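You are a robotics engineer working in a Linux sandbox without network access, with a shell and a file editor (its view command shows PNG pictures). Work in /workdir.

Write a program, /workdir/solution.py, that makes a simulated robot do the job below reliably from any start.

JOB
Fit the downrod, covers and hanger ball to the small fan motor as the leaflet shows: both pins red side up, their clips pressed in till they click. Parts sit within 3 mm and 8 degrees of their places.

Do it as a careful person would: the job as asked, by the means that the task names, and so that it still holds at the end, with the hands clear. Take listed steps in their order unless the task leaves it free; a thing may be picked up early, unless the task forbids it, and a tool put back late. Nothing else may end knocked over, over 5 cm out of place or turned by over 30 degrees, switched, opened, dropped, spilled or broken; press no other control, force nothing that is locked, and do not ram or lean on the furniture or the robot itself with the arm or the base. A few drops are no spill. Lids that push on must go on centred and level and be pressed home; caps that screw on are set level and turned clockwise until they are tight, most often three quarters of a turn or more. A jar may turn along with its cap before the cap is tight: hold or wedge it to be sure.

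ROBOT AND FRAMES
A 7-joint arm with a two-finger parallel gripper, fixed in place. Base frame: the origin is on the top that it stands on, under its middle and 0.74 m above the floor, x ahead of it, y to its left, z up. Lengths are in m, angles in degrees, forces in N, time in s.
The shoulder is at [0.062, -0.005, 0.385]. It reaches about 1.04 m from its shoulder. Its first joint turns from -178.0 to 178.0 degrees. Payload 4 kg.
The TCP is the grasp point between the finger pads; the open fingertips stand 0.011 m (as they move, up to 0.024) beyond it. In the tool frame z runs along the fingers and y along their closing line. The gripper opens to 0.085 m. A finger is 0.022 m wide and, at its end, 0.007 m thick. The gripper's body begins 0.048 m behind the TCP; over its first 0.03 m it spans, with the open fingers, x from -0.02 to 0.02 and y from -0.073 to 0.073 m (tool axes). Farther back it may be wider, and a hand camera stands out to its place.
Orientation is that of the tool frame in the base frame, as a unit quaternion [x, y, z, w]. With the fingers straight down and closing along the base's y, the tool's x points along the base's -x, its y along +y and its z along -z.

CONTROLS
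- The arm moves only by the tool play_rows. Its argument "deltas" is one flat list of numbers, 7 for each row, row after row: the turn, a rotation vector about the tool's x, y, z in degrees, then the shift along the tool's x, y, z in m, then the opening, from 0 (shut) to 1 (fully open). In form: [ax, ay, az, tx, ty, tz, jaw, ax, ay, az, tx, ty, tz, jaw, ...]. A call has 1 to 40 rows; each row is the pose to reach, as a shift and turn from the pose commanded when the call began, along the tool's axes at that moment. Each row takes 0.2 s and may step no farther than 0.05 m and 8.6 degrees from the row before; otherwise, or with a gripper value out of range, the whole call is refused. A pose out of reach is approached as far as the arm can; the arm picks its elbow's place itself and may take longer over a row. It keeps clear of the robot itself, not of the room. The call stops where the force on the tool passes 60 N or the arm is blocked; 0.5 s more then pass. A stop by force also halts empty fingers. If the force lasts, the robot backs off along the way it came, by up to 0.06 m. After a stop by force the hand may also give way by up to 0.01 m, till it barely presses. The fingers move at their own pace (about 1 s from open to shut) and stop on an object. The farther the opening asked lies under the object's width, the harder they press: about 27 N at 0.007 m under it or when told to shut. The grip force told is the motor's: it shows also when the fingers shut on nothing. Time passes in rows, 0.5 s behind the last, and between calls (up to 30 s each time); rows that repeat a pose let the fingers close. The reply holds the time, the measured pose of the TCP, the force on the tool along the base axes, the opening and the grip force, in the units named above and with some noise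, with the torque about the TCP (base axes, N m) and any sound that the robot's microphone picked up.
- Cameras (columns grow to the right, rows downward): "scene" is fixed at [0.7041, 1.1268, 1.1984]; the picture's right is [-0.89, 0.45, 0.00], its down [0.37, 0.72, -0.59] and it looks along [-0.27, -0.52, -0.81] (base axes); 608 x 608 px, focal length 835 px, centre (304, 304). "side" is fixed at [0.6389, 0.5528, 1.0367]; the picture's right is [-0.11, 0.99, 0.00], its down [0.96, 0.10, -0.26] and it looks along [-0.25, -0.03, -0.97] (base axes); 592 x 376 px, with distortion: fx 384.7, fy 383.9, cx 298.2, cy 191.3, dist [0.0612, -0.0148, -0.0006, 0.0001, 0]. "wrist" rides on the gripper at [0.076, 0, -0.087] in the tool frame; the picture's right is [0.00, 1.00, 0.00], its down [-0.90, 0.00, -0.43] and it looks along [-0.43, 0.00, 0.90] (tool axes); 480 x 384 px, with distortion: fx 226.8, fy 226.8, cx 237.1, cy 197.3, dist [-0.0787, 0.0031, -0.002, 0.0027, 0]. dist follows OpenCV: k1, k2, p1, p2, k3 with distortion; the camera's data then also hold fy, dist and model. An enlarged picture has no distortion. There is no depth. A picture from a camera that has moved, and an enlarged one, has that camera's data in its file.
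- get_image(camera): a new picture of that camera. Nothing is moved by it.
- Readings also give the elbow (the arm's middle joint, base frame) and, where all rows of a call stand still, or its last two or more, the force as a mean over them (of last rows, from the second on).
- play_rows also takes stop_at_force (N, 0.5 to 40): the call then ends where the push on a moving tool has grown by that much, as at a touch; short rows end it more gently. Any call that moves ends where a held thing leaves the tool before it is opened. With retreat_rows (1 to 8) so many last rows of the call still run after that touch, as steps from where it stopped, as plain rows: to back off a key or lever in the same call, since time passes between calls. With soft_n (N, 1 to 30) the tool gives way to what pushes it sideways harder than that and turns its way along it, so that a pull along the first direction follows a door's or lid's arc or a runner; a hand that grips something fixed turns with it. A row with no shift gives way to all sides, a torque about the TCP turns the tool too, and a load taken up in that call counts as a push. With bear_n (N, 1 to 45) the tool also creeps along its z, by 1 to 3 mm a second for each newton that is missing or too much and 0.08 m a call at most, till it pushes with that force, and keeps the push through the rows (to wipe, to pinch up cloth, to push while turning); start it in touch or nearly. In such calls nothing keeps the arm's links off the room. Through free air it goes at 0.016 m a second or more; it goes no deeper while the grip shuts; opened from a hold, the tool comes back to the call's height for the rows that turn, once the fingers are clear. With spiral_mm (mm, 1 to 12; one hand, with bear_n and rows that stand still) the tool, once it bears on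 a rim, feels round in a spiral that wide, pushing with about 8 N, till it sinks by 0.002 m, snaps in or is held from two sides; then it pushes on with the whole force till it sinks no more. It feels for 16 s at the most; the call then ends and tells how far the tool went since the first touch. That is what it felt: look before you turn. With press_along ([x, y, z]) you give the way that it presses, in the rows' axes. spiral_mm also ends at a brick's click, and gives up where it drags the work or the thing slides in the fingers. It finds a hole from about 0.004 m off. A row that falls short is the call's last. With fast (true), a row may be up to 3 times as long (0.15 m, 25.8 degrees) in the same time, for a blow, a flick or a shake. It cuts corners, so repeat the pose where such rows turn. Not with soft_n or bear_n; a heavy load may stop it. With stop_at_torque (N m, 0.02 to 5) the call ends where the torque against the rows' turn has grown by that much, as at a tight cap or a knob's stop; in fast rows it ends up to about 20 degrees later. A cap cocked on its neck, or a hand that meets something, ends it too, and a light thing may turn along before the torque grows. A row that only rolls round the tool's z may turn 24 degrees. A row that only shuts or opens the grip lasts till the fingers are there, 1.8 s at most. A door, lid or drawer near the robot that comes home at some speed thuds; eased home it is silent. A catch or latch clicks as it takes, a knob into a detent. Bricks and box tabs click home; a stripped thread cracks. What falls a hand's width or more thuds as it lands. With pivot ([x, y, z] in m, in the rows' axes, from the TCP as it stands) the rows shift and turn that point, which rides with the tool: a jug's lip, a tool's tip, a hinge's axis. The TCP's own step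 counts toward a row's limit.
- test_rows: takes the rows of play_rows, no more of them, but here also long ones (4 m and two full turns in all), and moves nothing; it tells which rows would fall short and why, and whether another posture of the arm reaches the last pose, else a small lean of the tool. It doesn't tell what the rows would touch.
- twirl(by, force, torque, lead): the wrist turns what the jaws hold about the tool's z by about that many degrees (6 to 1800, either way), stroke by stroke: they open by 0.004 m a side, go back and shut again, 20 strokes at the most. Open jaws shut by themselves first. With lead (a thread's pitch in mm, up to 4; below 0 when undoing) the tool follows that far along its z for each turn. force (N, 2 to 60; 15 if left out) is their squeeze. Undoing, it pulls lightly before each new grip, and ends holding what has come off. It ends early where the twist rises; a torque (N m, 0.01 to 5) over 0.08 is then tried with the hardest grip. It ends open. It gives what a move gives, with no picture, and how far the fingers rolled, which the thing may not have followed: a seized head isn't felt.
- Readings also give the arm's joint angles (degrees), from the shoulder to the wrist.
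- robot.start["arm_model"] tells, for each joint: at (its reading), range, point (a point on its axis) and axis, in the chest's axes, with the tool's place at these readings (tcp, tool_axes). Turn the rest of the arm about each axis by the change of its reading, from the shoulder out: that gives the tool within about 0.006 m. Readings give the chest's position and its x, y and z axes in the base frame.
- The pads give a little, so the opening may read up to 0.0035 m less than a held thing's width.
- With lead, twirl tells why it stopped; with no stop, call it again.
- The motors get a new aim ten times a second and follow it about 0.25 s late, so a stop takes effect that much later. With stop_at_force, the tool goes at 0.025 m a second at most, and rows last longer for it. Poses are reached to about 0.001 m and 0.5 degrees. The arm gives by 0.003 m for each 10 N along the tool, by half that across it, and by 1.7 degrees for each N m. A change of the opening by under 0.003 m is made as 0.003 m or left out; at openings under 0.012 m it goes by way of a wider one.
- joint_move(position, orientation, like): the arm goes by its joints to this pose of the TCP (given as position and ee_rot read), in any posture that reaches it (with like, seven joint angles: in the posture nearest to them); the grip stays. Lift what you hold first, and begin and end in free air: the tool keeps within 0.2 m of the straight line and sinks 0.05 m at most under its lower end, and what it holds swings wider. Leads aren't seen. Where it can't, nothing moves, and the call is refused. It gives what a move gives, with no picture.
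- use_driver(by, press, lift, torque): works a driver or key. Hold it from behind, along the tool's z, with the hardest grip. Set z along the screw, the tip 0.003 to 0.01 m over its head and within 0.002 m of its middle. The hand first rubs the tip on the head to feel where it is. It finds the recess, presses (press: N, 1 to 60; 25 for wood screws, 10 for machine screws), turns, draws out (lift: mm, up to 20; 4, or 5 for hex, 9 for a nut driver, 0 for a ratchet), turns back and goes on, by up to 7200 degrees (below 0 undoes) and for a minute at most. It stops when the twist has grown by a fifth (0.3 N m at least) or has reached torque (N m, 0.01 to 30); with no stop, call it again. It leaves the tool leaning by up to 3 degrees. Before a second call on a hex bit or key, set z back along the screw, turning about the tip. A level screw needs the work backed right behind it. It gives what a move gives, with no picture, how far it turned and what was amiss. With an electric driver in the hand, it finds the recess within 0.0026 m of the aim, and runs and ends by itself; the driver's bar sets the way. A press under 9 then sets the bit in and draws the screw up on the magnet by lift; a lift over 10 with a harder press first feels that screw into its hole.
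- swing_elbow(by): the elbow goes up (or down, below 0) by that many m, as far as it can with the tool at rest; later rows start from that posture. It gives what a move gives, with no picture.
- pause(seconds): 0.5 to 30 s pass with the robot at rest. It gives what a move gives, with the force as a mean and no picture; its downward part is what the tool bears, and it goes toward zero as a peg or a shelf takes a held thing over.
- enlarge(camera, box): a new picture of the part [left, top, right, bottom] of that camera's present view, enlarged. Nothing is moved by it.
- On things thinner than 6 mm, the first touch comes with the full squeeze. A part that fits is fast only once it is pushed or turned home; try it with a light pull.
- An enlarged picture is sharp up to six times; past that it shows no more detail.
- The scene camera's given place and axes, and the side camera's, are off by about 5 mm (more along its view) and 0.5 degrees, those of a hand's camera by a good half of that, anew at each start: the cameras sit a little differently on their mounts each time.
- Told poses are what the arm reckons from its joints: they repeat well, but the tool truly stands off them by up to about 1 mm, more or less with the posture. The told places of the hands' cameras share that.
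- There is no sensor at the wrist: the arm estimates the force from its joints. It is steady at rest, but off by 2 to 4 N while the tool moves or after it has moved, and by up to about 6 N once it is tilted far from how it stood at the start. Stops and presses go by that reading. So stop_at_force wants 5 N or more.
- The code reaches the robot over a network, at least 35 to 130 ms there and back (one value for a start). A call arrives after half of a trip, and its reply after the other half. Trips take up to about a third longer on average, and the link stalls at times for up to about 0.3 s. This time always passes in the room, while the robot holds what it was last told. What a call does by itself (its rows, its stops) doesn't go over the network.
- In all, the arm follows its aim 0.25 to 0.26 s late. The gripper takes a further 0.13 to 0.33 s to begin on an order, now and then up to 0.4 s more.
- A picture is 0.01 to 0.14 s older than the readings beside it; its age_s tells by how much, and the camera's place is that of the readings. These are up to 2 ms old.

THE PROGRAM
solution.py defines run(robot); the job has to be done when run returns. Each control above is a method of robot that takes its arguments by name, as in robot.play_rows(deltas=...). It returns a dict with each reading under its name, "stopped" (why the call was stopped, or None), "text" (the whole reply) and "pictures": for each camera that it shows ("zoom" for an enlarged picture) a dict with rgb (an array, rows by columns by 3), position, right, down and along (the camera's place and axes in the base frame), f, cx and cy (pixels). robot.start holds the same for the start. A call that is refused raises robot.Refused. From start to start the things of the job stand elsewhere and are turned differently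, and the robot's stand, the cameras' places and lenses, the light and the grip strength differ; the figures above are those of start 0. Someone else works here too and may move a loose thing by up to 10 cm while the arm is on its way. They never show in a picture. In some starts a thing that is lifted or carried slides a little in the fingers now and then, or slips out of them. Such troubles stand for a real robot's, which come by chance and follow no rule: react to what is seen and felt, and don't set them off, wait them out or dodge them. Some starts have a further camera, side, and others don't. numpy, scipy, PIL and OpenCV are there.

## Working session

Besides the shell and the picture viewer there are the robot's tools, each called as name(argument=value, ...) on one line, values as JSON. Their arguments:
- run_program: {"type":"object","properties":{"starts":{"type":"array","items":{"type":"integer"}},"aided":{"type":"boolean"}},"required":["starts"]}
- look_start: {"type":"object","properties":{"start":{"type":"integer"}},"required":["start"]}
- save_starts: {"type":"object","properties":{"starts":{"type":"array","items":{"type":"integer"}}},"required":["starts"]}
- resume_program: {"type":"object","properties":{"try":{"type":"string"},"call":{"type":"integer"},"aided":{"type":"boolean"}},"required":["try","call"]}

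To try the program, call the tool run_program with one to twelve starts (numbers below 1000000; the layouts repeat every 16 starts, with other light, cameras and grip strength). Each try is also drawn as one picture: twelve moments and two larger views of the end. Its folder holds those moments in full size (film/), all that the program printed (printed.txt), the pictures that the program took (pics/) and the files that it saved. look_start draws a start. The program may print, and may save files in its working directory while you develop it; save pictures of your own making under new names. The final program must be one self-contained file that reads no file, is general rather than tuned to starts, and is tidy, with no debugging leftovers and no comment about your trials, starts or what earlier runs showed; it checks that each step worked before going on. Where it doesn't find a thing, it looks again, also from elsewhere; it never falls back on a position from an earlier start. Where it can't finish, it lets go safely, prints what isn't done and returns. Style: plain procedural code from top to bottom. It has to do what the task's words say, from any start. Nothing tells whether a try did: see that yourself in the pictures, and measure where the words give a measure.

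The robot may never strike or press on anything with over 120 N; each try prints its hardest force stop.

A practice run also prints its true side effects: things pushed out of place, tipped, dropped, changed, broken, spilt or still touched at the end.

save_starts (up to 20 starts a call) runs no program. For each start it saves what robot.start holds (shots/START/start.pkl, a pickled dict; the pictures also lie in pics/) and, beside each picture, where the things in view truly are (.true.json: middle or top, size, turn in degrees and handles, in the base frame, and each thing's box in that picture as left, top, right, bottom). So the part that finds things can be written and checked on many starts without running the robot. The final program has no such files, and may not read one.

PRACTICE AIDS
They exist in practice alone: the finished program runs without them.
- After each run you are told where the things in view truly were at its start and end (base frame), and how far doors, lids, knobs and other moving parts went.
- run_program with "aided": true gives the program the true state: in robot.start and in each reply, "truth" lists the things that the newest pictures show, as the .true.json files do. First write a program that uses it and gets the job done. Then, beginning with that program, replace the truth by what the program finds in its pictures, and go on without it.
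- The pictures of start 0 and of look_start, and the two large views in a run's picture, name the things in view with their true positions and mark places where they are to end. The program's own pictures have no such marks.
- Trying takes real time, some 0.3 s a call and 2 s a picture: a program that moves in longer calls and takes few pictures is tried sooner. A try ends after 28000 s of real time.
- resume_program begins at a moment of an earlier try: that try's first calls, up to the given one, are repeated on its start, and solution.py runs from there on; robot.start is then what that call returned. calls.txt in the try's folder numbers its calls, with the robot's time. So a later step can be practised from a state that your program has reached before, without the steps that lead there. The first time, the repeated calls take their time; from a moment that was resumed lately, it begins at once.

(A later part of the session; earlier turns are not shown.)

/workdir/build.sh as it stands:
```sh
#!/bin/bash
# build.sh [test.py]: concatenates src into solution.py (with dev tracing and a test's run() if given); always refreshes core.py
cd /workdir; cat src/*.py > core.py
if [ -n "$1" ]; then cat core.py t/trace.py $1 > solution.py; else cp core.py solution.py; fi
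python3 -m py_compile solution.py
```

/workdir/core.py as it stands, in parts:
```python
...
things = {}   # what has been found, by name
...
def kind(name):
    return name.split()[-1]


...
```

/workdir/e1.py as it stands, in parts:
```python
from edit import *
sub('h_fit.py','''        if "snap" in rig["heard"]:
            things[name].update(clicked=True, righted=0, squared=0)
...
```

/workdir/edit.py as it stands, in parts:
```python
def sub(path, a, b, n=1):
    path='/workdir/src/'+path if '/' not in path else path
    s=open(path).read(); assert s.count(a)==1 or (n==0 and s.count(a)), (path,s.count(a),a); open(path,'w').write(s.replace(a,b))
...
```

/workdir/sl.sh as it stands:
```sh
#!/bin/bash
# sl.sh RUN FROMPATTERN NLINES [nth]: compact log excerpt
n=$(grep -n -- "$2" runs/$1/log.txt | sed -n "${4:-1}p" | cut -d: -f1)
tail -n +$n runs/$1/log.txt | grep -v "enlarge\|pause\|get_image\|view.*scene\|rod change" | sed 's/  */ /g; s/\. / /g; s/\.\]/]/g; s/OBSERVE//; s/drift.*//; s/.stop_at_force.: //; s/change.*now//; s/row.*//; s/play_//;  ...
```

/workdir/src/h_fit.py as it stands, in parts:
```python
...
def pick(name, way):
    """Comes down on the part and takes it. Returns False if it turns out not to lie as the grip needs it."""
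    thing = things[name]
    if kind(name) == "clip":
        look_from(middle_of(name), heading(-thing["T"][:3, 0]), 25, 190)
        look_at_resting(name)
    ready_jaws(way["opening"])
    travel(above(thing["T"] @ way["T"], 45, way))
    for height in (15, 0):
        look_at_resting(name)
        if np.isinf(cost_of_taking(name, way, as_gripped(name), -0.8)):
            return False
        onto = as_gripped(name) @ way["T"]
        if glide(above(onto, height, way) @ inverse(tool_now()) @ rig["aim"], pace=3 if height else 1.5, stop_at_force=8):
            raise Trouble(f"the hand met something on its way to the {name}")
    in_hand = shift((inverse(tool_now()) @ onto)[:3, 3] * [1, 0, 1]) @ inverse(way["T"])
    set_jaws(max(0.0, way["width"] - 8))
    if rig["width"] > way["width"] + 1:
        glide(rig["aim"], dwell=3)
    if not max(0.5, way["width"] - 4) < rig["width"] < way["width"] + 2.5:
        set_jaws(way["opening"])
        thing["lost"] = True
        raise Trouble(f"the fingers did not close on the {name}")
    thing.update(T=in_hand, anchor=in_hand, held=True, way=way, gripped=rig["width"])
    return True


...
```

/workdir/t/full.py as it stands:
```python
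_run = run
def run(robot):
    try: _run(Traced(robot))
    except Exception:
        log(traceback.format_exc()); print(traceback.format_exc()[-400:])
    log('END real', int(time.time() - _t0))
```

```bash
cd /workdir; cat > e1_.py <<'EOF'
from edit import *
sub('h_fit.py', '''    if kind(name) == "clip":
        stops.append(last - 2)''', '''    if kind(name) == "clip" and not things[name]["held"]:
        stops.append(last - 2)''')
EOF
python3 e1_.py; rm e1_.py; ./build.sh; cat src/b_shapes2.py; cat t/lowroll2.py
```

```text
def motor_shape():
    return turned_shape(
        [(0, 9), (90, 9), (105, 30), (105, 52), (98, 66), (80, 76), (50, 81), (28, 82), (28, 84), (16, 84),
         (16, 123), (13.7, 123), (11.2, 120), (11.2, 91), (0, 91)], rims=(8, 10, 11, 12), flanks=(9,), pitch=1.2,
        marks=[both_sides(rectangle(16.5, 26.5, -1.5, 1.5, 84.2, 0.5)), cross_hole(16, 3.35, LOWER_HOLE)])


def board_shape():
    lines = np.vstack([rectangle(-360, 360, -190, 130, z, 7) for z in (0, BOARD_TOP)])
    return block_shape([(-360, 360, -190, 130, -20, BOARD_TOP)], lines, pitch=50)


def holders_shape():
    """The rod's holder, the ball's peg, the clips' blocks and the two pin rests, in the kit frame."""
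    x, y = ROD_HOLDER
    blocks = [(x - a, x + a, y - b, y + b, BOARD_TOP, 33) for a, b in ((19, 7), (17, 12), (12, 17), (7, 19))]
    blocks += [(x - 12, x + 12, y - 12, y + 12, BOARD_TOP, 24) for x, y in CLIP_BLOCKS]
    blocks.append((267, 283, 47, 63, BOARD_TOP, 30))
    for y in (-42, -124):
        blocks += [(159, 171, y - 9, y + 9, BOARD_TOP, 25), (191, 199, y - 4, y + 4, BOARD_TOP, 17)]
    return block_shape(blocks, pitch=20)


def rod_shape():
    line = [stroke([(10.75, y, 24), (10.75, y, 128)], 2.5) for y in (-0.8, 0.8)]
    return turned_shape([(8.4, 0), (10.65, 0), (10.65, ROD_LENGTH - 0.4), (10.4, ROD_LENGTH), (8.4, ROD_LENGTH)],
                        rims=(1, 3, 4), flanks=(1,),
                        marks=[both_sides(np.vstack(line)), cross_hole(10.65, 3.35, 16), cross_hole(10.65, 3.35, 136)])


def cover_shape():
    return turned_shape([(41, 0), (43.2, 0), (41.2, 8), (40.2, 18), (39.2, 35), (37.2, 52), (32.7, 62), (18, 62), (18, 79.5),
                         (13.55, 88), (11.6, 88), (11.6, 62), (14, 58), (30, 58), (35, 35)],
                        rims=(1, 6, 9, 10), flanks=(1, 2, 3, 4, 5, 7, 8))


def ring_shape():
    return turned_shape([(20.5, 0), (29, 0), (29, 10), (20.5, 10), (18.7, 8), (18.7, 2)],
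                        rims=(0, 1, 2, 3, 4, 5), flanks=(1,), pitch=1.0)


def canopy_shape():
    return turned_shape([(19, 0), (27.05, 0), (27.05, 13), (39.5, 20), (51, 30), (56.4, 41), (60.15, 52), (58.7, 52), (53, 41),
                         (47, 31.5), (37, 22.5), (26, 15), (24, 3), (19, 2)], rims=(1, 6, 13), flanks=(1, 2, 3, 4, 5))


def ball_shape():
    return turned_shape([(11.2, 0), (16.7, 0), (21, 8), (23.1, 18.8), (16, 18.8), (16, 50.2), (15, 51.2), (6.9, 51.2),
                         (6.9, 48), (11.2, 48)], rims=(3, 6, 7), flanks=(1, 2, 4), pitch=1.2,
                        marks=[both_sides(rectangle(8.1, 14.3, -1.6, 1.6, 51.4, 0.5)), cross_hole(16, 3.3, BALL_HOLE)])


def pin_shape():
    """Origin where the shank leaves the head; the shank runs along -x and the red face looks along z."""
    shank = turned_shape([(0, -PIN_LENGTH), (1.3, -PIN_LENGTH), (3, -39.4), (3, 0), (0, 0)], rims=(1,), flanks=(1, 2), pitch=0.8)
    axis, a = turn(Y, 90), np.linspace(0, 2 * np.pi, 25)
    hole = stroke(np.c_[1.62 * np.cos(a) - PIN_HOLE, 1.62 * np.sin(a), np.sqrt(9 - (1.62 * np.sin(a)) ** 2)], 9)
    head = block_shape([(0, 11, -6, 6, -7, 7)], pitch=6)
    corners = np.array([(x, y, z) for x in (0.27, 10.7) for y in (-5.75, 5.75) for z in (-6.75, 6.75)])
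    edges = [stroke([corners[i], corners[i + k]], 0.8)[1:-1] for k in (1, 2, 4) for i in range(8) if not i & k]
    lines = [moved(axis, shank["lines"][::3]), hole, moved(turn(X, 180), hole), *edges,
             rectangle(0.78, 10.2, -5.25, 5.25, 7.1, 0.6)]
    return dict(lines=np.vstack(lines), flanks=shank["flanks"], axis=axis, bound=(np.array([-16.0, 0, 0]), 29.0),
                solid=lambda points: head["solid"](points) | shank["solid"](points @ axis[:3, :3]),
                distance=lambda points: np.minimum(head["distance"](points), shank["distance"](points @ axis[:3, :3])),
                skin=np.vstack([head["skin"], carry(axis, shank["skin"][::3])]))


def clip_shape():
    """Origin at the tip of the straight leg; the loop stands along z and bulges along y."""
    course = [(0, 0), (0, 24.3), (-1.2, 27.5), (-3, 30.2), (-3.4, 33.8), (-2.8, 37.5), (0, 39.8), (3.6, 40.6), (6.9, 39.5),
              (9.4, 37), (9.8, 34), (8.8, 29.3), (6.9, 24), (1.8, 14.4), (2.2, 12.8), (4.5, 10), (4.2, 6.5), (7.2, 0)]
    wire = stroke([(0, y, z) for y, z in course], 0.6)
    return dict(block_shape([(-0.7, 0.7, -4, 10.5, 0, 41.3)], wire), wire=True, solid=lambda points: points[..., 0] > np.inf)


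SHAPES = dict(motor=motor_shape(), board=board_shape(), holders=holders_shape(), rod=rod_shape(), cover=cover_shape(),
              ring=ring_shape(), canopy=canopy_shape(), ball=ball_shape(), pin=pin_shape(), clip=clip_shape())
STAND = block_shape([(-85, 140, -140, 240, 0, 115), (-90, -5, 135, 220, 100, 1200)], pitch=500)   # the robot's plate and pole

# Colours, points that have them, and the way that these must face to be seen, if any.
PAINT = dict(
    rod=[("white", circle(5, z, 4)[:, :3], None) for z in (50, 120)], cover=[("white", circle(26, 45, 10)[:, :3], None)],
    ring=[("brass", circle(24, 6, 10)[:, :3], None)], canopy=[("white", circle(44, 26, 10)[:, :3], None)],
    ball=[("black", circle(14, 25, 10)[:, :3], None), ("red", np.array([(x, 0, 51.4) for x in (-12, -10, 10, 12)]), Z)], clip=[],
    pin=[("grey", np.outer(range(-32, -2, 6), X), None), ("other", carry(shift(-20, 0, 0) @ turn(Y, 90), circle(11, 0, 10)[:, :3]), None)] + [
        ("grey" if roll else "red", carry(turn(X, roll), circle(2, 6.5, 4)[:, :3] + 5.5 * X), turn(X, roll)[:3, 2])
        for roll in (0, 90, 180, 270)])
# changes of the lower pin's true tilt after its clip is done
import pickle,sys,glob,re,numpy as np
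for b in sys.argv[1:]:
  for d in sorted(glob.glob(f'runs/{b}_start*')):
    phase={}; cur=''; on=False
    for l in open(d+'/log.txt'):
        if l.startswith('DONE lower clip'): on=True
        if l.startswith('>>'): cur=l[3:].strip()[:22]
        m=re.match(r'\s+view (\d+) wrist',l)
        if m and on: phase[int(m[1])]=cur
    last=None; out=[]; cov=''
    for n in sorted(phase):
        try: dd=pickle.load(open(f'{d}/view{n:03d}.pkl','rb'))
        except: continue
        tr=dd['truth'] or []
        for t in tr:
            if t['name']=='cross pin' and abs(t['centre'][2]-.107)<.003:
                if last is None or abs(t['tilt']-last)>=2: out.append('[%s]%d'%(phase[n] if last is not None else '',t['tilt'])); last=t['tilt']
        if phase[n]=='let_go cover' and not cov:
            c=[t['centre'] for t in tr if 'cover' in t['name']]; p=[t['centre'] for t in tr if t['name']=='cross pin' and abs(t['centre'][2]-.107)<.003]
            if c and p: cov=str(np.round(1000*(np.array(c[0])-p[0])[:2]@dd['things']['board'][0][:2,:2],1))
    if cov: print(d[5:].replace('_start',' '),'cover off',cov,*out)
```

```bash
cd /workdir; ./sl.sh 033_start243 ">> slide_home cover" 26 | cut -c1-210; ./sl.sh 033_start243 ">> inspect_clip lower" 30 | grep -E "change|LIKEL|DONE" | cut -c1-200; for r in 236 240 241 244 245 246; do ./sl.sh 033_start$r ">> slide_home cover" 2 | tail -1 | cut -c1-170; done
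```

```text
>> slide_home cover
 #334  {7.0} t 463.0 [-3.1 6 222.8] [-60.8 -42.4 179.7] F [3.6 -1.3 3.1] w 36.0 
 #335  {7.0} t 470.8 [-3.4 5.8 170.1] [-60.9 -42.4 179.9] F [0.2 -4.6 4.1] w 36.0 
 v145 ok ['cover', 'rod'] ['motor'] 0.81 [[0.86, 0.09], [0.8, 0.89]]  cover  [-0.4 -1.2 82.2] [-1.1 0.4 -0.4] misfit [0.5 0.3 0.2]
 v147LIKELIEST cover of 36 q 0.84 colour 0.98 [0 0.2 -0.3] [0 -0 0.1] cpu 2
SLID? cover False
>> let_go cover
 #341  t 476.9 [-3.4 5.8 169.2] [-60.9 -42.4 179.9] F [1.3 -4.2 3] w 56.0 
 #342  t 479.3 [-3.3 6.5 219.1] [-61 -42.4 -180] F [1.6 -1.3 -0.3] w 56.0 
 v149 ok ['cover', 'rod'] ['motor'] 0.87 [[0.89, 0.33], [0.86, 1.0]]  cover  [-0.1 -0.7 81.8] [-1.1 0.2 -0.1] misfit [0.1 0.7 0.6]
DONE cover [0.1 0.7 0.6] [-0.1 -0.7 81.8] [-1.1 0.2 -0.1]
==== checkpoint cover call 345
PLAN ring cpu 8 ('[-5.6 1.5 23.2] [-15 -44 180]', 'w 58 cost 0', 'direct short 0 roll 0')
>> pick ring
 #346  t 491.1 [-3.5 6.3 218.7] [-60.9 -42.4 179.9] F [1.6 -1.3 -0.4] w 76.0 
 #347  t 493.9 [-3.6 5.7 339.9] [-61.1 -42.3 -180] F [-0.9 -4.5 1] w 76.0 
 #348 joint t 500.0 [-113.8 -197.8 339.7] [-65.5 -28.6 -170.8] F [-0.9 0.1 1] w 76.0 [-36 13 -28 116 4 23 -11]
 #349  t 502.7 [-113.7 -198 76.4] [-65.4 -28.7 -170.7] F [0.6 -2.5 1.2] w 76.0 
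 v151 ok ['ring'] [] 0.94 [[0.94, 0.65], [0.94, 0.58]]  ring  [-105.5 -192.3 8.5] [-0 0.2 17] 
 v129LIKELIEST lower clip of 5 q 0.91 colour 1.00 [-20.9 -0.1 96.8] [0.1 0 -0.8] cpu 1
DONE lower clip [-0 0.5 1] [-20.9 0.3 96.8] [0.2 -0.6 -0.7]
 #375  {7.0} t 557.4 [8 -1.1 220.7] [166 -50.2 -179.8] F [-1.3 -0.4 0.8] w 34.9 
 #343  {7.0} t 473.0 [-9.1 4.2 221.7] [-30.6 -49.9 179.4] F [0.3 0.6 1.2] w 35.9 
 #320  {7.0} t 482.4 [-1.1 6.3 222.1] [-90.9 -42 180] F [-0.3 -0.2 0.3] w 34.7 
 #357  {7.0} t 564.6 [-5.5 2.3 222.9] [-30.8 -43.3 179.8] F [0.8 -1.8 0.4] w 35.7 
 #338  {7.0} t 476.1 [-7.1 -3.1 223.3] [15.1 -43 179.9] F [2 0.3 -0.6] w 35.6 
 #320  {7.0} t 460.2 [-3.4 9.1 222.8] [-59.6 -50.3 179.3] F [0.4 3.1 -1.8] w 35.5 
```

```bash
cd /workdir; cp -r src src_036; ./build.sh t/full.py; timeout 400 python3 -m t.mock 6 2>&1 | tail -12
```

```text
layout 6
    lower pin relay [ 101.39 -135.83   16.51] [-85.   -6.6   0. ]  w 12 [11.5   0.   21.75] [  0.   0. 180.]
    low True [206.  23.  84.] [ 102. -145.   84.] turn 0 cpu 1
    edge ring [-212. -180.] [-139. -128.]
    ball stations 5
    upper pin relay [  91.24 -151.24   16.51] [-45.   -6.6   0. ] makeshift w 11 [ 5.5  17.14 22.73] [ 90.  35. 180.]
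    edge upper pin [   7. -141.] [   7. -141.]
    low False [ -17. -147.   84.] [ 105. -141.   85.] turn 162 cpu 1
    edge upper pin [  80. -140.] [178. -71.]
   least {'lower pin': (0.4, 'push', 'push_through'), 'lower clip': (-0.4, 'set_jaws', 'sj'), 'ring': (0.6, 'push', 'slide_home'), 'upper pin': (0.4, 'push', 'push_through')}
   bad [] cpu 117
```

run_program(starts=[252,253,254,255,256,257,258,259,260,261,262,263], aided=true)

```text
start 252: the program ran to its end; ended at 931 s after 622 calls; force stops 0; side effects: none; picture: runs/036_start252/film.png
truly, at the start (base frame, m): short downrod middle [0.402, 0.143, 0.085], turned -110.0 degrees; cross pin middle [0.404, 0.088, 0.014], turned -35.0 degrees; coupling cover middle [0.269, 0.34, 0.053], turned 136.0 degrees; trim ring middle [0.33, 0.441, 0.012], turned 18.0 degrees; white canopy middle [0.658, 0.407, 0.035], turned 48.0 degrees; hanger ball middle [0.324, 0.079, 0.035], turned -165.0 degrees; cross pin middle [0.423, 0.448, 0.014], turned -139.0 degrees; spring clip middle [0.545, 0.536, 0.034], turned -135.0 degrees; spring clip middle [0.503, 0.494, 0.034], turned -135.0 degrees
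truly, at the end (base frame, m): short downrod middle [0.479, 0.312, 0.167], turned -136.0 degrees; cross pin middle [0.48, 0.312, 0.107], turned -135.0 degrees; coupling cover middle [0.479, 0.313, 0.126], turned 46.0 degrees; trim ring middle [0.479, 0.313, 0.149], turned -29.0 degrees; white canopy middle [0.479, 0.313, 0.181], turned 46.0 degrees; hanger ball middle [0.48, 0.313, 0.22], turned -136.0 degrees; cross pin middle [0.48, 0.313, 0.227], turned -136.0 degrees; spring clip middle [0.497, 0.324, 0.237], turned -135.0 degrees; small fan motor middle [0.48, 0.312, 0.066], turned -135.0 degrees; green kit board middle [0.458, 0.334, 0.017], turned -135.0 degrees; downrod leaflet middle [0.653, 0.105, 0.133], turned -130.0 degrees

start 253: the program ran to its end; ended at 897 s after 631 calls; force stops 0; side effects: none; picture: runs/036_start253/film.png
truly, at the start (base frame, m): short downrod middle [0.588, 0.352, 0.085], turned 70.0 degrees; cross pin middle [0.648, 0.09, 0.014], turned -49.0 degrees; coupling cover middle [0.813, 0.324, 0.053], turned 55.0 degrees; trim ring middle [0.566, 0.014, 0.014], turned 125.0 degrees; white canopy middle [0.344, 0.073, 0.035], turned -137.0 degrees; hanger ball middle [0.666, 0.416, 0.035], turned 15.0 degrees; cross pin middle [0.641, 0.319, 0.014], turned 101.0 degrees; small fan motor middle [0.51, 0.183, 0.066], turned 45.0 degrees; green kit board middle [0.532, 0.161, 0.017], turned 45.0 degrees
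truly, at the end (base frame, m): short downrod middle [0.511, 0.182, 0.167], turned 47.0 degrees; cross pin middle [0.511, 0.182, 0.107], turned 46.0 degrees; coupling cover middle [0.51, 0.182, 0.126], turned 0.0 degrees; trim ring middle [0.509, 0.181, 0.149], turned 108.0 degrees; white canopy middle [0.51, 0.182, 0.181], turned -29.0 degrees; hanger ball middle [0.51, 0.182, 0.22], turned 48.0 degrees; cross pin middle [0.51, 0.182, 0.227], turned 48.0 degrees; spring clip middle [0.494, 0.169, 0.237], turned 47.0 degrees; small fan motor middle [0.511, 0.182, 0.066], turned 45.0 degrees; green kit board middle [0.532, 0.161, 0.017], turned 45.0 degrees; downrod leaflet middle [0.334, 0.41, 0.133], turned 47.0 degrees

start 254: the program ran to its end; ended at 982 s after 664 calls; force stops 0; side effects: none; picture: runs/036_start254/film.png
truly, at the start (base frame, m): short downrod middle [0.615, -0.217, 0.085], turned 25.0 degrees; cross pin middle [0.703, -0.476, 0.01], turned 137.0 degrees; coupling cover middle [0.737, -0.385, 0.053], turned -76.0 degrees; trim ring middle [0.234, -0.46, 0.014], turned -5.0 degrees; white canopy middle [0.234, -0.239, 0.035], turned 98.0 degrees; hanger ball middle [0.715, -0.227, 0.035], turned -30.0 degrees; cross pin middle [0.516, -0.415, 0.014], turned -2.0 degrees; spring clip middle [0.295, -0.394, 0.034], turned 0.0 degrees; small fan motor middle [0.44, -0.282, 0.066], turned 0.0 degrees; green kit board middle [0.44, -0.312, 0.017], turned 0.0 degrees
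truly, at the end (base frame, m): short downrod middle [0.44, -0.282, 0.167], turned 0.0 degrees; cross pin middle [0.44, -0.282, 0.107], turned 0.0 degrees; coupling cover middle [0.441, -0.283, 0.126], turned -62.0 degrees; trim ring middle [0.441, -0.283, 0.149], turned 55.0 degrees; white canopy middle [0.44, -0.284, 0.181], turned -173.0 degrees; hanger ball middle [0.439, -0.282, 0.22], turned 1.0 degrees; cross pin middle [0.44, -0.283, 0.227], turned 1.0 degrees; spring clip middle [0.419, -0.279, 0.237], turned 1.0 degrees; small fan motor middle [0.44, -0.282, 0.066], turned 0.0 degrees; green kit board middle [0.44, -0.312, 0.017], turned 0.0 degrees; downrod leaflet middle [0.469, -0.011, 0.133], turned -3.0 degrees
Trying again: the lower pin slipped out of the fingers.

start 255: the program ran to its end; ended at 969 s after 635 calls; force stops 0; side effects: none; picture: runs/036_start255/film.png
truly, at the start (base frame, m): short downrod middle [0.217, 0.615, 0.085], turned 115.0 degrees; cross pin middle [0.479, 0.691, 0.01], turned 155.0 degrees; coupling cover middle [0.455, 0.435, 0.053], turned 102.0 degrees; trim ring middle [0.237, 0.222, 0.014], turned 110.0 degrees; white canopy middle [0.278, 0.088, 0.035], turned 89.0 degrees; hanger ball middle [0.227, 0.715, 0.035], turned 60.0 degrees; cross pin middle [0.39, 0.697, 0.014], turned 2.0 degrees; spring clip middle [0.394, 0.296, 0.034], turned 90.0 degrees; small fan motor middle [0.282, 0.44, 0.066], turned 90.0 degrees; green kit board middle [0.312, 0.44, 0.017], turned 90.0 degrees
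truly, at the end (base frame, m): short downrod middle [0.282, 0.44, 0.167], turned 91.0 degrees; cross pin middle [0.282, 0.44, 0.227], turned 92.0 degrees; coupling cover middle [0.283, 0.44, 0.126], turned 117.0 degrees; trim ring middle [0.283, 0.44, 0.149], turned -131.0 degrees; white canopy middle [0.282, 0.441, 0.181], turned 12.0 degrees; hanger ball middle [0.282, 0.44, 0.22], turned 92.0 degrees; cross pin middle [0.282, 0.44, 0.107], turned 90.0 degrees; spring clip middle [0.28, 0.419, 0.237], turned 91.0 degrees; small fan motor middle [0.282, 0.44, 0.066], turned 90.0 degrees; green kit board middle [0.312, 0.44, 0.017], turned 90.0 degrees; downrod leaflet middle [0.02, 0.475, 0.133], turned 93.0 degrees

start 256: the program ran to its end; ended at 923 s after 498 calls; force stops 0; side effects: dr ball on the floor; picture: runs/036_start256/film.png
truly, at the start (base frame, m): short downrod middle [0.217, 0.665, 0.085], turned 115.0 degrees; cross pin middle [0.151, 0.723, 0.012], turned -53.0 degrees; coupling cover middle [0.302, 0.675, 0.053], turned 2.0 degrees; trim ring middle [0.382, 0.227, 0.014], turned -148.0 degrees; white canopy middle [0.219, 0.284, 0.035], turned -157.0 degrees; hanger ball middle [0.227, 0.765, 0.035], turned 60.0 degrees; cross pin middle [0.487, 0.557, 0.01], turned 171.0 degrees; spring clip middle [0.394, 0.284, 0.034], turned 90.0 degrees; spring clip middle [0.394, 0.344, 0.034], turned 90.0 degrees; downrod leaflet middle [0.002, 0.454, 0.133], turned 88.0 degrees
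truly, at the end (base frame, m): short downrod middle [0.282, 0.49, 0.167], turned 91.0 degrees; cross pin middle [0.282, 0.49, 0.107], turned 90.0 degrees; coupling cover middle [0.282, 0.491, 0.126], turned 7.0 degrees; trim ring middle [0.281, 0.492, 0.149], turned 167.0 degrees; white canopy middle [0.282, 0.49, 0.181], turned -53.0 degrees; hanger ball middle [0.878, 0.515, -0.714], turned 173.0 degrees; cross pin middle [0.487, 0.557, 0.01], turned 171.0 degrees; spring clip middle [0.394, 0.284, 0.034], turned 90.0 degrees; downrod leaflet middle [0.002, 0.454, 0.133], turned 88.0 degrees; small fan motor middle [0.282, 0.49, 0.066], turned 90.0 degrees
Trying again: the ball slipped out of the fingers.
Stopped: not found: ball. Not fitted: ball, upper pin, upper clip.

start 257: the program ran to its end; ended at 890 s after 595 calls; force stops 0; side effects: none; picture: runs/036_start257/film.png
truly, at the start (base frame, m): short downrod middle [0.615, -0.167, 0.085], turned 25.0 degrees; cross pin middle [0.452, -0.389, 0.014], turned 156.0 degrees; coupling cover middle [0.787, -0.363, 0.053], turned -99.0 degrees; trim ring middle [0.28, -0.405, 0.014], turned 96.0 degrees; white canopy middle [0.205, -0.197, 0.035], turned 0.0 degrees; hanger ball middle [0.715, -0.177, 0.035], turned -30.0 degrees; cross pin middle [0.732, -0.257, 0.014], turned 51.0 degrees; spring clip middle [0.295, -0.344, 0.034], turned 0.0 degrees; downrod leaflet middle [0.454, 0.046, 0.133], turned 5.0 degrees; small fan motor middle [0.44, -0.232, 0.066], turned 0.0 degrees
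truly, at the end (base frame, m): short downrod middle [0.44, -0.232, 0.167], turned 1.0 degrees; cross pin middle [0.439, -0.232, 0.227], turned 2.0 degrees; coupling cover middle [0.44, -0.233, 0.126], turned -158.0 degrees; trim ring middle [0.44, -0.233, 0.149], turned 127.0 degrees; white canopy middle [0.44, -0.233, 0.181], turned 135.0 degrees; hanger ball middle [0.439, -0.232, 0.22], turned 1.0 degrees; cross pin middle [0.44, -0.232, 0.107], turned 0.0 degrees; spring clip middle [0.419, -0.23, 0.237], turned 1.0 degrees; small fan motor middle [0.44, -0.232, 0.066], turned 0.0 degrees; green kit board middle [0.44, -0.262, 0.017], turned 0.0 degrees; downrod leaflet middle [0.454, 0.046, 0.133], turned 5.0 degrees

start 258: the program ran to its end; ended at 963 s after 676 calls; force stops 0; side effects: none; picture: runs/036_start258/film.png
truly, at the start (base frame, m): short downrod middle [0.385, -0.183, 0.085], turned -155.0 degrees; cross pin middle [0.222, -0.157, 0.014], turned -80.0 degrees; coupling cover middle [0.367, 0.004, 0.053], turned -107.0 degrees; trim ring middle [0.884, 0.056, 0.014], turned 13.0 degrees; white canopy middle [0.782, -0.199, 0.035], turned -85.0 degrees; hanger ball middle [0.285, -0.173, 0.035], turned 150.0 degrees; cross pin middle [0.629, 0.037, 0.014], turned -99.0 degrees; downrod leaflet middle [0.59, -0.391, 0.133], turned 178.0 degrees; small fan motor middle [0.56, -0.118, 0.066], turned 180.0 degrees; green kit board middle [0.56, -0.088, 0.017], turned 180.0 degrees
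truly, at the end (base frame, m): short downrod middle [0.56, -0.118, 0.167], turned -179.0 degrees; cross pin middle [0.56, -0.118, 0.107], turned -180.0 degrees; coupling cover middle [0.56, -0.117, 0.126], turned 163.0 degrees; trim ring middle [0.559, -0.117, 0.149], turned 3.0 degrees; white canopy middle [0.56, -0.117, 0.181], turned -87.0 degrees; hanger ball middle [0.561, -0.118, 0.22], turned -179.0 degrees; cross pin middle [0.56, -0.118, 0.227], turned -179.0 degrees; spring clip middle [0.58, -0.121, 0.237], turned -178.0 degrees; small fan motor middle [0.56, -0.118, 0.066], turned -180.0 degrees; green kit board middle [0.56, -0.088, 0.017], turned -180.0 degrees; downrod leaflet middle [0.59, -0.391, 0.133], turned 178.0 degrees
Trying again: the lower pin slipped out of the fingers.
Trying again: the ball slipped out of the fingers.

start 259: the program ran to its end; ended at 1136 s after 717 calls; force stops 0; side effects: none; picture: runs/036_start259/film.png
truly, at the start (base frame, m): short downrod middle [0.553, 0.317, 0.085], turned 70.0 degrees; cross pin middle [0.66, 0.051, 0.005], turned 47.0 degrees; coupling cover middle [0.785, 0.234, 0.053], turned -162.0 degrees; trim ring middle [0.538, -0.064, 0.013], turned 180.0 degrees; white canopy middle [0.306, -0.032, 0.035], turned -25.0 degrees; hanger ball middle [0.631, 0.381, 0.035], turned 15.0 degrees; cross pin middle [0.68, 0.349, 0.014], turned 36.0 degrees; spring clip middle [0.41, -0.076, 0.034], turned 45.0 degrees; spring clip middle [0.452, -0.034, 0.034], turned 45.0 degrees; small fan motor middle [0.475, 0.147, 0.066], turned 45.0 degrees; downrod leaflet middle [0.264, 0.308, 0.133], turned 42.0 degrees; green kit board middle [0.496, 0.126, 0.017], turned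 45.0 degrees
truly, at the end (base frame, m): short downrod middle [0.475, 0.147, 0.167], turned 45.0 degrees; cross pin middle [0.475, 0.147, 0.227], turned 44.0 degrees; coupling cover middle [0.475, 0.146, 0.126], turned -178.0 degrees; trim ring middle [0.475, 0.146, 0.149], turned 170.0 degrees; white canopy middle [0.475, 0.146, 0.181], turned 90.0 degrees; hanger ball middle [0.475, 0.147, 0.22], turned 45.0 degrees; cross pin middle [0.475, 0.147, 0.107], turned 45.0 degrees; spring clip middle [0.459, 0.135, 0.237], turned 42.0 degrees; small fan motor middle [0.475, 0.147, 0.066], turned 45.0 degrees; green kit board middle [0.496, 0.126, 0.017], turned 45.0 degrees; downrod leaflet middle [0.264, 0.308, 0.133], turned 42.0 degrees
Trying again: the cover slipped out of the fingers.
Trying again: the canopy is not seen in the fingers.
Trying again: the canopy is not seen where it was.

start 260: the program ran to its end; ended at 1356 s after 889 calls; force stops 0; side effects: none; picture: runs/036_start260/film.png
truly, at the start (base frame, m): short downrod middle [0.588, 0.352, 0.085], turned 70.0 degrees; cross pin middle [0.663, 0.5, 0.014], turned -45.0 degrees; coupling cover middle [0.776, 0.198, 0.053], turned -172.0 degrees; trim ring middle [0.542, -0.068, 0.012], turned -85.0 degrees; white canopy middle [0.332, -0.085, 0.035], turned 135.0 degrees; hanger ball middle [0.666, 0.416, 0.035], turned 15.0 degrees; cross pin middle [0.704, 0.112, 0.013], turned 158.0 degrees
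truly, at the end (base frame, m): short downrod middle [0.511, 0.183, 0.167], turned 46.0 degrees; cross pin middle [0.511, 0.183, 0.227], turned 46.0 degrees; coupling cover middle [0.51, 0.183, 0.126], turned 162.0 degrees; trim ring middle [0.51, 0.183, 0.149], turned -60.0 degrees; white canopy middle [0.51, 0.183, 0.181], turned -73.0 degrees; hanger ball middle [0.51, 0.182, 0.22], turned 46.0 degrees; cross pin middle [0.511, 0.183, 0.107], turned 45.0 degrees; spring clip middle [0.495, 0.171, 0.237], turned 45.0 degrees; small fan motor middle [0.511, 0.182, 0.066], turned 45.0 degrees; green kit board middle [0.532, 0.161, 0.017], turned 45.0 degrees; downrod leaflet middle [0.305, 0.38, 0.133], turned 49.0 degrees
Trying again: the cover slipped out of the fingers.

start 261: the program ran to its end; ended at 1251 s after 787 calls; force stops 0; side effects: none; picture: runs/036_start261/film.png
truly, at the start (base frame, m): short downrod middle [0.588, 0.282, 0.085], turned 70.0 degrees; cross pin middle [0.589, 0.347, 0.014], turned 33.0 degrees; coupling cover middle [0.824, 0.292, 0.053], turned 8.0 degrees; trim ring middle [0.232, -0.176, 0.005], turned 54.0 degrees; white canopy middle [0.303, -0.006, 0.035], turned -169.0 degrees; hanger ball middle [0.666, 0.345, 0.035], turned 15.0 degrees; cross pin middle [0.765, 0.092, 0.011], turned 10.0 degrees
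truly, at the end (base frame, m): short downrod middle [0.511, 0.112, 0.167], turned 46.0 degrees; cross pin middle [0.511, 0.112, 0.107], turned 45.0 degrees; coupling cover middle [0.511, 0.112, 0.126], turned -22.0 degrees; trim ring middle [0.511, 0.111, 0.149], turned -126.0 degrees; white canopy middle [0.51, 0.113, 0.181], turned -49.0 degrees; hanger ball middle [0.51, 0.112, 0.22], turned 46.0 degrees; cross pin middle [0.511, 0.112, 0.227], turned 46.0 degrees; spring clip middle [0.495, 0.1, 0.237], turned 47.0 degrees; small fan motor middle [0.511, 0.112, 0.066], turned 45.0 degrees; green kit board middle [0.532, 0.091, 0.017], turned 45.0 degrees; downrod leaflet middle [0.333, 0.325, 0.133], turned 49.0 degrees
Trying again: the fingers did not close on the upper pin.
Trying again: the upper pin is not seen where it was.

start 262: the program ran to its end; ended at 910 s after 633 calls; force stops 0; side effects: none; picture: runs/036_start262/film.png
truly, at the start (base frame, m): short downrod middle [0.588, 0.281, 0.085], turned 70.0 degrees; cross pin middle [0.624, 0.254, 0.014], turned 51.0 degrees; coupling cover middle [0.783, 0.294, 0.053], turned 81.0 degrees; trim ring middle [0.487, -0.166, 0.014], turned -86.0 degrees; white canopy middle [0.34, -0.049, 0.035], turned 3.0 degrees; hanger ball middle [0.666, 0.345, 0.035], turned 15.0 degrees; cross pin middle [0.615, 0.017, 0.014], turned -162.0 degrees; spring clip middle [0.445, -0.112, 0.034], turned 45.0 degrees; spring clip middle [0.487, -0.069, 0.034], turned 45.0 degrees; downrod leaflet middle [0.323, 0.327, 0.133], turned 53.0 degrees; small fan motor middle [0.511, 0.112, 0.066], turned 45.0 degrees; green kit board middle [0.532, 0.091, 0.017], turned 45.0 degrees
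truly, at the end (base frame, m): short downrod middle [0.511, 0.112, 0.167], turned 46.0 degrees; cross pin middle [0.511, 0.112, 0.107], turned 45.0 degrees; coupling cover middle [0.512, 0.112, 0.126], turned 51.0 degrees; trim ring middle [0.512, 0.112, 0.149], turned 18.0 degrees; white canopy middle [0.512, 0.111, 0.181], turned 139.0 degrees; hanger ball middle [0.511, 0.111, 0.22], turned 47.0 degrees; cross pin middle [0.511, 0.112, 0.227], turned 47.0 degrees; spring clip middle [0.495, 0.099, 0.237], turned 47.0 degrees; small fan motor middle [0.511, 0.112, 0.066], turned 45.0 degrees; green kit board middle [0.532, 0.09, 0.017], turned 45.0 degrees; downrod leaflet middle [0.323, 0.327, 0.133], turned 53.0 degrees

start 263: the program ran to its end; ended at 918 s after 606 calls; force stops 0; side effects: none; picture: runs/036_start263/film.png
truly, at the start (base frame, m): short downrod middle [0.217, 0.615, 0.085], turned 115.0 degrees; cross pin middle [0.278, 0.588, 0.014], turned -106.0 degrees; coupling cover middle [0.47, 0.771, 0.051], turned 128.0 degrees; trim ring middle [0.481, 0.341, 0.012], turned -15.0 degrees; white canopy middle [0.318, 0.097, 0.035], turned -140.0 degrees; hanger ball middle [0.227, 0.715, 0.035], turned 60.0 degrees; cross pin middle [0.369, 0.649, 0.014], turned -32.0 degrees; downrod leaflet middle [0.006, 0.464, 0.133], turned 85.0 degrees
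truly, at the end (base frame, m): short downrod middle [0.282, 0.439, 0.167], turned 89.0 degrees; cross pin middle [0.282, 0.44, 0.107], turned 90.0 degrees; coupling cover middle [0.282, 0.439, 0.126], turned 129.0 degrees; trim ring middle [0.281, 0.439, 0.149], turned 31.0 degrees; white canopy middle [0.282, 0.439, 0.181], turned 13.0 degrees; hanger ball middle [0.282, 0.439, 0.22], turned 89.0 degrees; cross pin middle [0.282, 0.439, 0.227], turned 89.0 degrees; spring clip middle [0.279, 0.419, 0.237], turned 88.0 degrees; small fan motor middle [0.282, 0.44, 0.066], turned 90.0 degrees; green kit board middle [0.312, 0.44, 0.017], turned 90.0 degrees; downrod leaflet middle [0.006, 0.464, 0.133], turned 85.0 degrees
```

```bash
cd /workdir; python3 -m t.endst 036 2>&1 | cut -c1-220; python3 -m t.lowroll2 036 | cut -c1-220; python3 -m t.catches upper_pin 036; python3 -m t.catches lower_pin 036; python3 -m t.offs 036
```

```text
036_start252 | pinL(0,-0,107) y+0 t0 | clipL(-21,2,117) y+2 t0 | ball(-1,-1,220) y-1 t0 | pinU(-1,-1,227) y-1 t0 | clipU(-21,4,237) y+0 t0
036_start253 | pinL(0,0,107) y+1 t6 | clipL(-21,4,118) y+0 t1 | ball(-1,1,220) y+3 t0 | pinU(-1,1,227) y+3 t0 | clipU(-21,3,237) y+2 t0
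036_start254 | pinL(0,0,107) y+0 t1 | clipL(-20,3,117) y-3 t1 | ball(-1,0,220) y+1 t0 | pinU(0,-1,227) y+1 t0 | clipU(-21,3,237) y+1 t0
036_start255 | pinL(0,0,107) y+0 t0 | clipL(-20,3,117) y-1 t0 | ball(0,0,220) y+2 t0 | pinU(0,0,227) y+2 t0 | clipU(-21,2,237) y+1 t0
036_start256 | pinL(0,0,107) y+0 t0 | clipL(-20,3,117) y-2 t0 | - | - | -
036_start257 | pinL(0,0,107) y+0 t0 | clipL(-21,3,117) y+1 t0 | ball(-1,0,220) y+1 t0 | pinU(-1,0,227) y+2 t0 | clipU(-21,2,237) y+1 t0
036_start258 | pinL(0,0,107) y+0 t0 | clipL(-20,3,117) y+1 t0 | ball(-1,0,220) y+1 t0 | pinU(0,0,227) y+1 t0 | clipU(-20,3,237) y+2 t0
036_start259 | pinL(0,-0,107) y+0 t5 | clipL(-20,4,117) y-4 t5 | ball(0,-0,220) y+0 t0 | pinU(0,-0,227) y-1 t0 | clipU(-20,3,237) y-3 t0
036_start260 | pinL(1,1,107) y+0 t0 | clipL(-19,4,117) y-6 t0 | ball(-1,1,220) y+1 t0 | pinU(1,1,227) y+1 t0 | clipU(-19,4,237) y+0 t0
036_start261 | pinL(0,0,107) y+0 t1 | clipL(-20,3,117) y+2 t0 | ball(-1,1,220) y+1 t0 | pinU(0,0,227) y+1 t1 | clipU(-20,3,237) y+2 t1
036_start262 | pinL(0,0,107) y+0 t1 | clipL(-21,4,117) y+2 t1 | ball(-1,-1,220) y+2 t0 | pinU(0,0,227) y+2 t0 | clipU(-21,2,237) y+2 t0
036_start263 | pinL(0,0,107) y+0 t1 | clipL(-20,3,117) y-3 t1 | ball(-1,0,220) y-1 t0 | pinU(-1,0,227) y-1 t0 | clipU(-21,3,237) y-2 t0
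036 252 cover off [ 0.7 -0.7] []0
036 253 cover off [0. 0.] []1 [slide_home ring]7 [slide_home ball]5 [push_through upper pin]3 [push_through upper pin]1 [inspect_clip upper cli]6
036 254 cover off [1. 0.] []2 [slide_home cover]5 [slide_home ball]2 [press_down upper clip ]0
036 255 cover off [0. 0.] []0 [slide_home ball]2 [push_through upper pin]0
036 256 cover off [0. 0.] []0
036 257 cover off [0. 0.] []1
036 258 cover off [ 0. -1.] []0 [push_through upper pin]2 [let_go upper pin]0 [press_down upper clip ]3 [inspect_clip upper cli]0
036 259 cover off [ 0.7 -0.7] []1 [let_go upper pin]3 [inspect_clip upper cli]5
036 260 cover off [0. 0.] []0 [push_through upper pin]4 [let_go upper pin]0
036 261 cover off [0. 0.] []1
036 262 cover off [0. 0.] []1
036 263 cover off [0. 0.] []2 [slide_home cover]0 [push_through upper pin]3 [press_down upper clip ]0
036 252 | 27 8 0 
036 253 | 27 7 -1 -0 
036 254 | 29 9 -0 
036 255 | 27 7 -0 
036 256 
036 257 | 27 9 0 
036 258 | 27 8 0 
036 259 | 29 9 1 
036 260 | 26 9 1 
036 261 | 27 8 -1 
036 262 | 27 7 0 
036 263 | 35 28 8 0 
036 252 | 28 8 -0 
036 253 | 28 7 -0 
036 254 | 26 9 -1 
036 255 | 28 7 -1 
036 256 | 27 13  | 8 1 
036 257 | 27 7 -0 
036 258 | ! 34 27 8 -1 
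036 259 | 27 8 -0 
036 260 | 27 6 -0 
036 261 | 29 5 -0 
036 262 | 27 7 -0 
036 263 | 28 8 -0 
036 252  | l off [ 0. -0.] ok roll 0.1->-0.4 | u off [-0.1 -0.1] ok roll -0.1->2.7
036 253  | l off [0. 0.] ok roll -1.4->-3.7 | u off [-0.1  0. ] ok roll -0.6->-5.8
036 254  | l off [0. 0.] ok roll -1.9->-2.7 | u off [-0.   0.1] ok roll -0.6->-0.6
036 255  | l off [ 0.  -0.1] ok roll -1.6->-3.5 | u off [ 0.1 -0. ] ok roll -2.8->-2.1
036 256  | l off [ 0.  -0.1] ok roll -0.8->-1.8
036 257  | l off [ 0.1 -0. ] ok roll -0.9->-1.0 | u off [0. 0.] ok roll -0.6->-1.2
036 258  | l off [0.1 0.1] ok roll -1.7->-3.9 | u off [-0.1 -0.1] ok roll -0.9->1.8
036 259  | l off [0.1 0. ] ok roll 0.0->-1.6 | u off [0.1 0.1] ok roll -1.2->-0.6
036 260  | u off [-0.  -0.1] ok roll -1.7->-2.3
036 261  | l off [-0.2 -0.1] ok roll -1.2->1.0 | u off [ 0. -0.] ok roll -1.3->-2.2
036 262  | l off [-0.1 -0. ] ok roll -1.4->-5.7 | u off [0. 0.] ok roll -0.8->-0.9
036 263  | l off [-0. -0.] ok roll 0.2->-1.5 | u off [-0.1  0. ] ok roll -0.0->0.6
```

```bash
cd /workdir; ./sl.sh 036_start256 ">> pick ball" 50 | cut -c1-200; python3 -m t.slips 036 2>&1 | cut -c1-200 | tail -20
```

```text
>> pick ball
 #395  t 608.1 [0.5 61 264.5] [0.3 0.3 164.7] F [-1.7 -0.1 0.7] w 50.0 
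 #396  t 609.9 [0.3 60.9 309.8] [0.3 0.3 164.8] F [-0.7 1.9 1.7] w 50.0 
 #397 joint t 613.7 [244.8 62.3 309.6] [-29.9 -12.3 179.9] F [-1.9 1.9 3.1] w 50.0 [79 64 0 18 4 86 -19]
 #398  t 616.2 [274.2 57.1 108.1] [-29.9 -12.3 179.9] F [-0.8 1.1 1.5] w 50.0 
 v173 ok ['ball'] [] 0.88 [[0.88, 1.0], [0.0, 0.0]]  ball  [275 55.5 9.8] [-30 -0 0] 
 #402  {8} t 620.6 [273.4 55.3 78.2] [-30 -12.1 -179.5] F [-0.2 2.7 4.8] w 50.0 
 v175 ok ['ball'] [] 0.89 [[0.89, 1.0], [0.0, 0.0]]  ball  [275.1 55.5 9.8] [-30 -0.1 0] 
 #406  {8} t 624.7 [272.7 56.6 62.7] [-29.9 -12.3 179.9] F [-0.9 2.4 4.5] w 50.0 
 #407  t 626.6 [272.7 56.8 62.7] [-30.4 -12.3 180] F [-0.2 2.5 4.2] w 30.8 
>> lift ball
 #408  {20} t 628.4 [272.4 57 77.4] [-30.4 -12.3 180] F [-0.4 4.2 0.4] w 30.8 
 #409  t 630.6 [272.6 57.2 108] [-30.4 -12.3 -179.9] F [-0.5 1.6 1.3] w 30.8 
 v177 ok ['ball'] [] 0.85 [[0.89, 1.0], [0.8, 0.33]]  ball  [274.9 56.1 54.8] [-30.2 0.1 0] 
>> bring_in ball
 #413  t 636.6 [223.1 65.6 369.3] [-30.4 -12.2 -180] F [-0.2 2 2.3] w 30.8 
 #414 joint t 638.9 [153 12.7 385.8] [-19.5 -11.5 -179.7] F [0.1 0 3] w 24.4 STOP ing left the tool; the commanded pose i {'heard': 'thud'} [72 46 0 4
TROUBLE the ball slipped out of the fingers
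>> recover ball
 #415  t 641.4 [154.6 15.9 435.6] [-19.4 -11.4 -179.5] F [-0.7 1.7 3.7] w 24.4 
>> search
 #416 joint t 643.8 [104.3 28.1 354.3] [-18.1 -10.1 -179.9] F [-2.2 1.1 2.7] w 24.4 {'heard': 'thud, thud'} [71 38 -2 62 1 70 -1]
 v179 v180LIKELIEST ball of 888 q 0.45 colour 0.87 [396.7 92.2 22.4] [4.1 65 84.5] cpu 18
RECOGNISE ball False True [397.7 90.4 35.9] [78.2 77 180] cpu 18
 v182LIKELIEST ball of 864 q 0.50 colour 0.86 [419.4 97.2 54.7] [14.5 10.3 -169.7] cpu 17
RECOGNISE ball False True [400.5 97.1 60.2] [126.2 0 -180] cpu 18
 v184LIKELIEST ball of 912 q 0.26 colour 0.88 [21.9 -244.4 33.6] [104.9 -33.4 120.4] cpu 17
RECOGNISE ball False True [19.2 -214.5 35.9] [-173.8 77 -180] cpu 18
 #428 joint t 709.9 [180.2 -31.7 354.1] [-20.5 -10 -179.7] F [-0.7 2.2 2.1] w 24.4 [69 56 -1 26 0 88 0]
 v186 v187LIKELIEST ball of 864 q 0.43 colour 0.91 [413 87.9 28.2] [-0 -3.6 107.5] cpu 16
RECOGNISE ball False True [394.7 87.9 35.9] [90.2 77 180] cpu 17
 v189LIKELIEST ball of 84 q 0.27 colour 0.96 [-53.5 -242.4 49.6] [-87.7 -1.3 -179.6] cpu 2
RECOGNISE ball False True [-45.6 -244.1 35.9] [-89.8 77 -180] cpu 3
 v191LIKELIEST ball of 96 q 0.38 colour 0.40 [-103.1 -242.8 28.1] [133 -66.2 139.1] cpu 3
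RECOGNISE ball False True [-78.3 -243.6 35.9] [-89.8 77 -180] cpu 3
 v193
032 229 upper pin roll_upright play_ dt -10.2..0.0 [ 38  -3 242] [ 38   1 238] -> None 
032 232 upper pin lay_down play_ dt 19.6..21.0 [  70 -160  250] [  71 -160  136] -> None TROUBLE not found: upp
033 237 cover lift play_ dt 1.8..4.3 [ 308 -112  112] [ 308 -111  143] -> [ 325. -113.    8.] DONE cover [-0.2  0.2 
033 238 lower pin bring_in play_ dt 5.1..8.8 [ 111 -135   83] [  99 -126  220] -> [ 115. -140.   15.] DONE lower pin [0.1 1.
033 238 ring bring_in play_ dt 9.6..14.4 [-139 -116   78] [-134 -120  183] -> None TROUBLE not found: rin
033 239 lower pin bring_in play_ dt 4.8..8.3 [ 130 -103   81] [ 124 -100  195] -> [196. -78.  18.] DONE lower pin [0.6 0.
033 239 lower pin bring_in joint dt 10.5..12.3 [-322 -146  340] [-269 -160  344] -> [-269.  -75.   18.] DONE lower pin [0.6 0.
033 241 lower pin lay_down play_ dt 10.6..14.6 [ 110 -110   82] [  68 -150   83] -> [  74. -147.   14.] DONE lower pin [-0.3  
033 242 canopy lift play_ dt 1.8..3.9 [-179  124   85] [-179  124  116] -> [-225.   80.    9.] DONE canopy [0.6 0.4 0
033 244 lower pin lift play_ dt 3.7..7.5 [  74 -158   83] [118 -95  82] -> [ 119. -116.   16.] DONE lower pin [1.  0.
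033 247 canopy bring_in play_ dt 4.8..12.0 [-312  -89  115] [-312  -89  216] -> [-335.  -52.    8.] DONE canopy [0.5 0.6 0
035 248 lower pin lay_down play_ dt 9.4..12.7 [ 290 -138   80] [ 291 -138  153] -> [284. -84.  13.] DONE lower pin [0.8 0.
035 248 upper pin lay_down joint dt 12.8..16.2 [ 343 -111  250] [ 241 -156  209] -> [ 230. -135.   12.] DONE upper pin [1.3 0.
035 250 lower pin bring_in play_ dt 16.7..19.5 [ 165 -119  340] [138 -60 328] -> [318. -88.  19.] DONE lower pin [0.2 0.
036 254 lower pin bring_in play_ dt 10.9..16.4 [180 -68  83] [180 -69 341] -> [213. -88.  16.] DONE lower pin [-0.7  
036 256 ball bring_in joint dt 10.0..12.3 [223  66 369] [153  13 386] -> None TROUBLE not found: bal
036 258 lower pin lay_down joint dt 34.9..43.7 [ 87   3 339] [  45 -150  337] -> [  36. -152.   16.] DONE lower pin [0.7 0.
036 258 ball bring_in play_ dt 4.9..7.7 [275  57 108] [275  58 201] -> [273.  58.   9.] DONE ball [0.3 1.1 0.1
036 259 cover bring_in play_ dt 8.0..12.5 [289 -97 142] [289 -97 298] -> [ 299. -108.    9.]   REFUSED joint_move i
036 260 cover bring_in play_ dt 9.5..14.0 [ 245 -100  142] [244 -99 324] -> [ 306. -115.    8.] DONE cover [1.  0.8 0.
```

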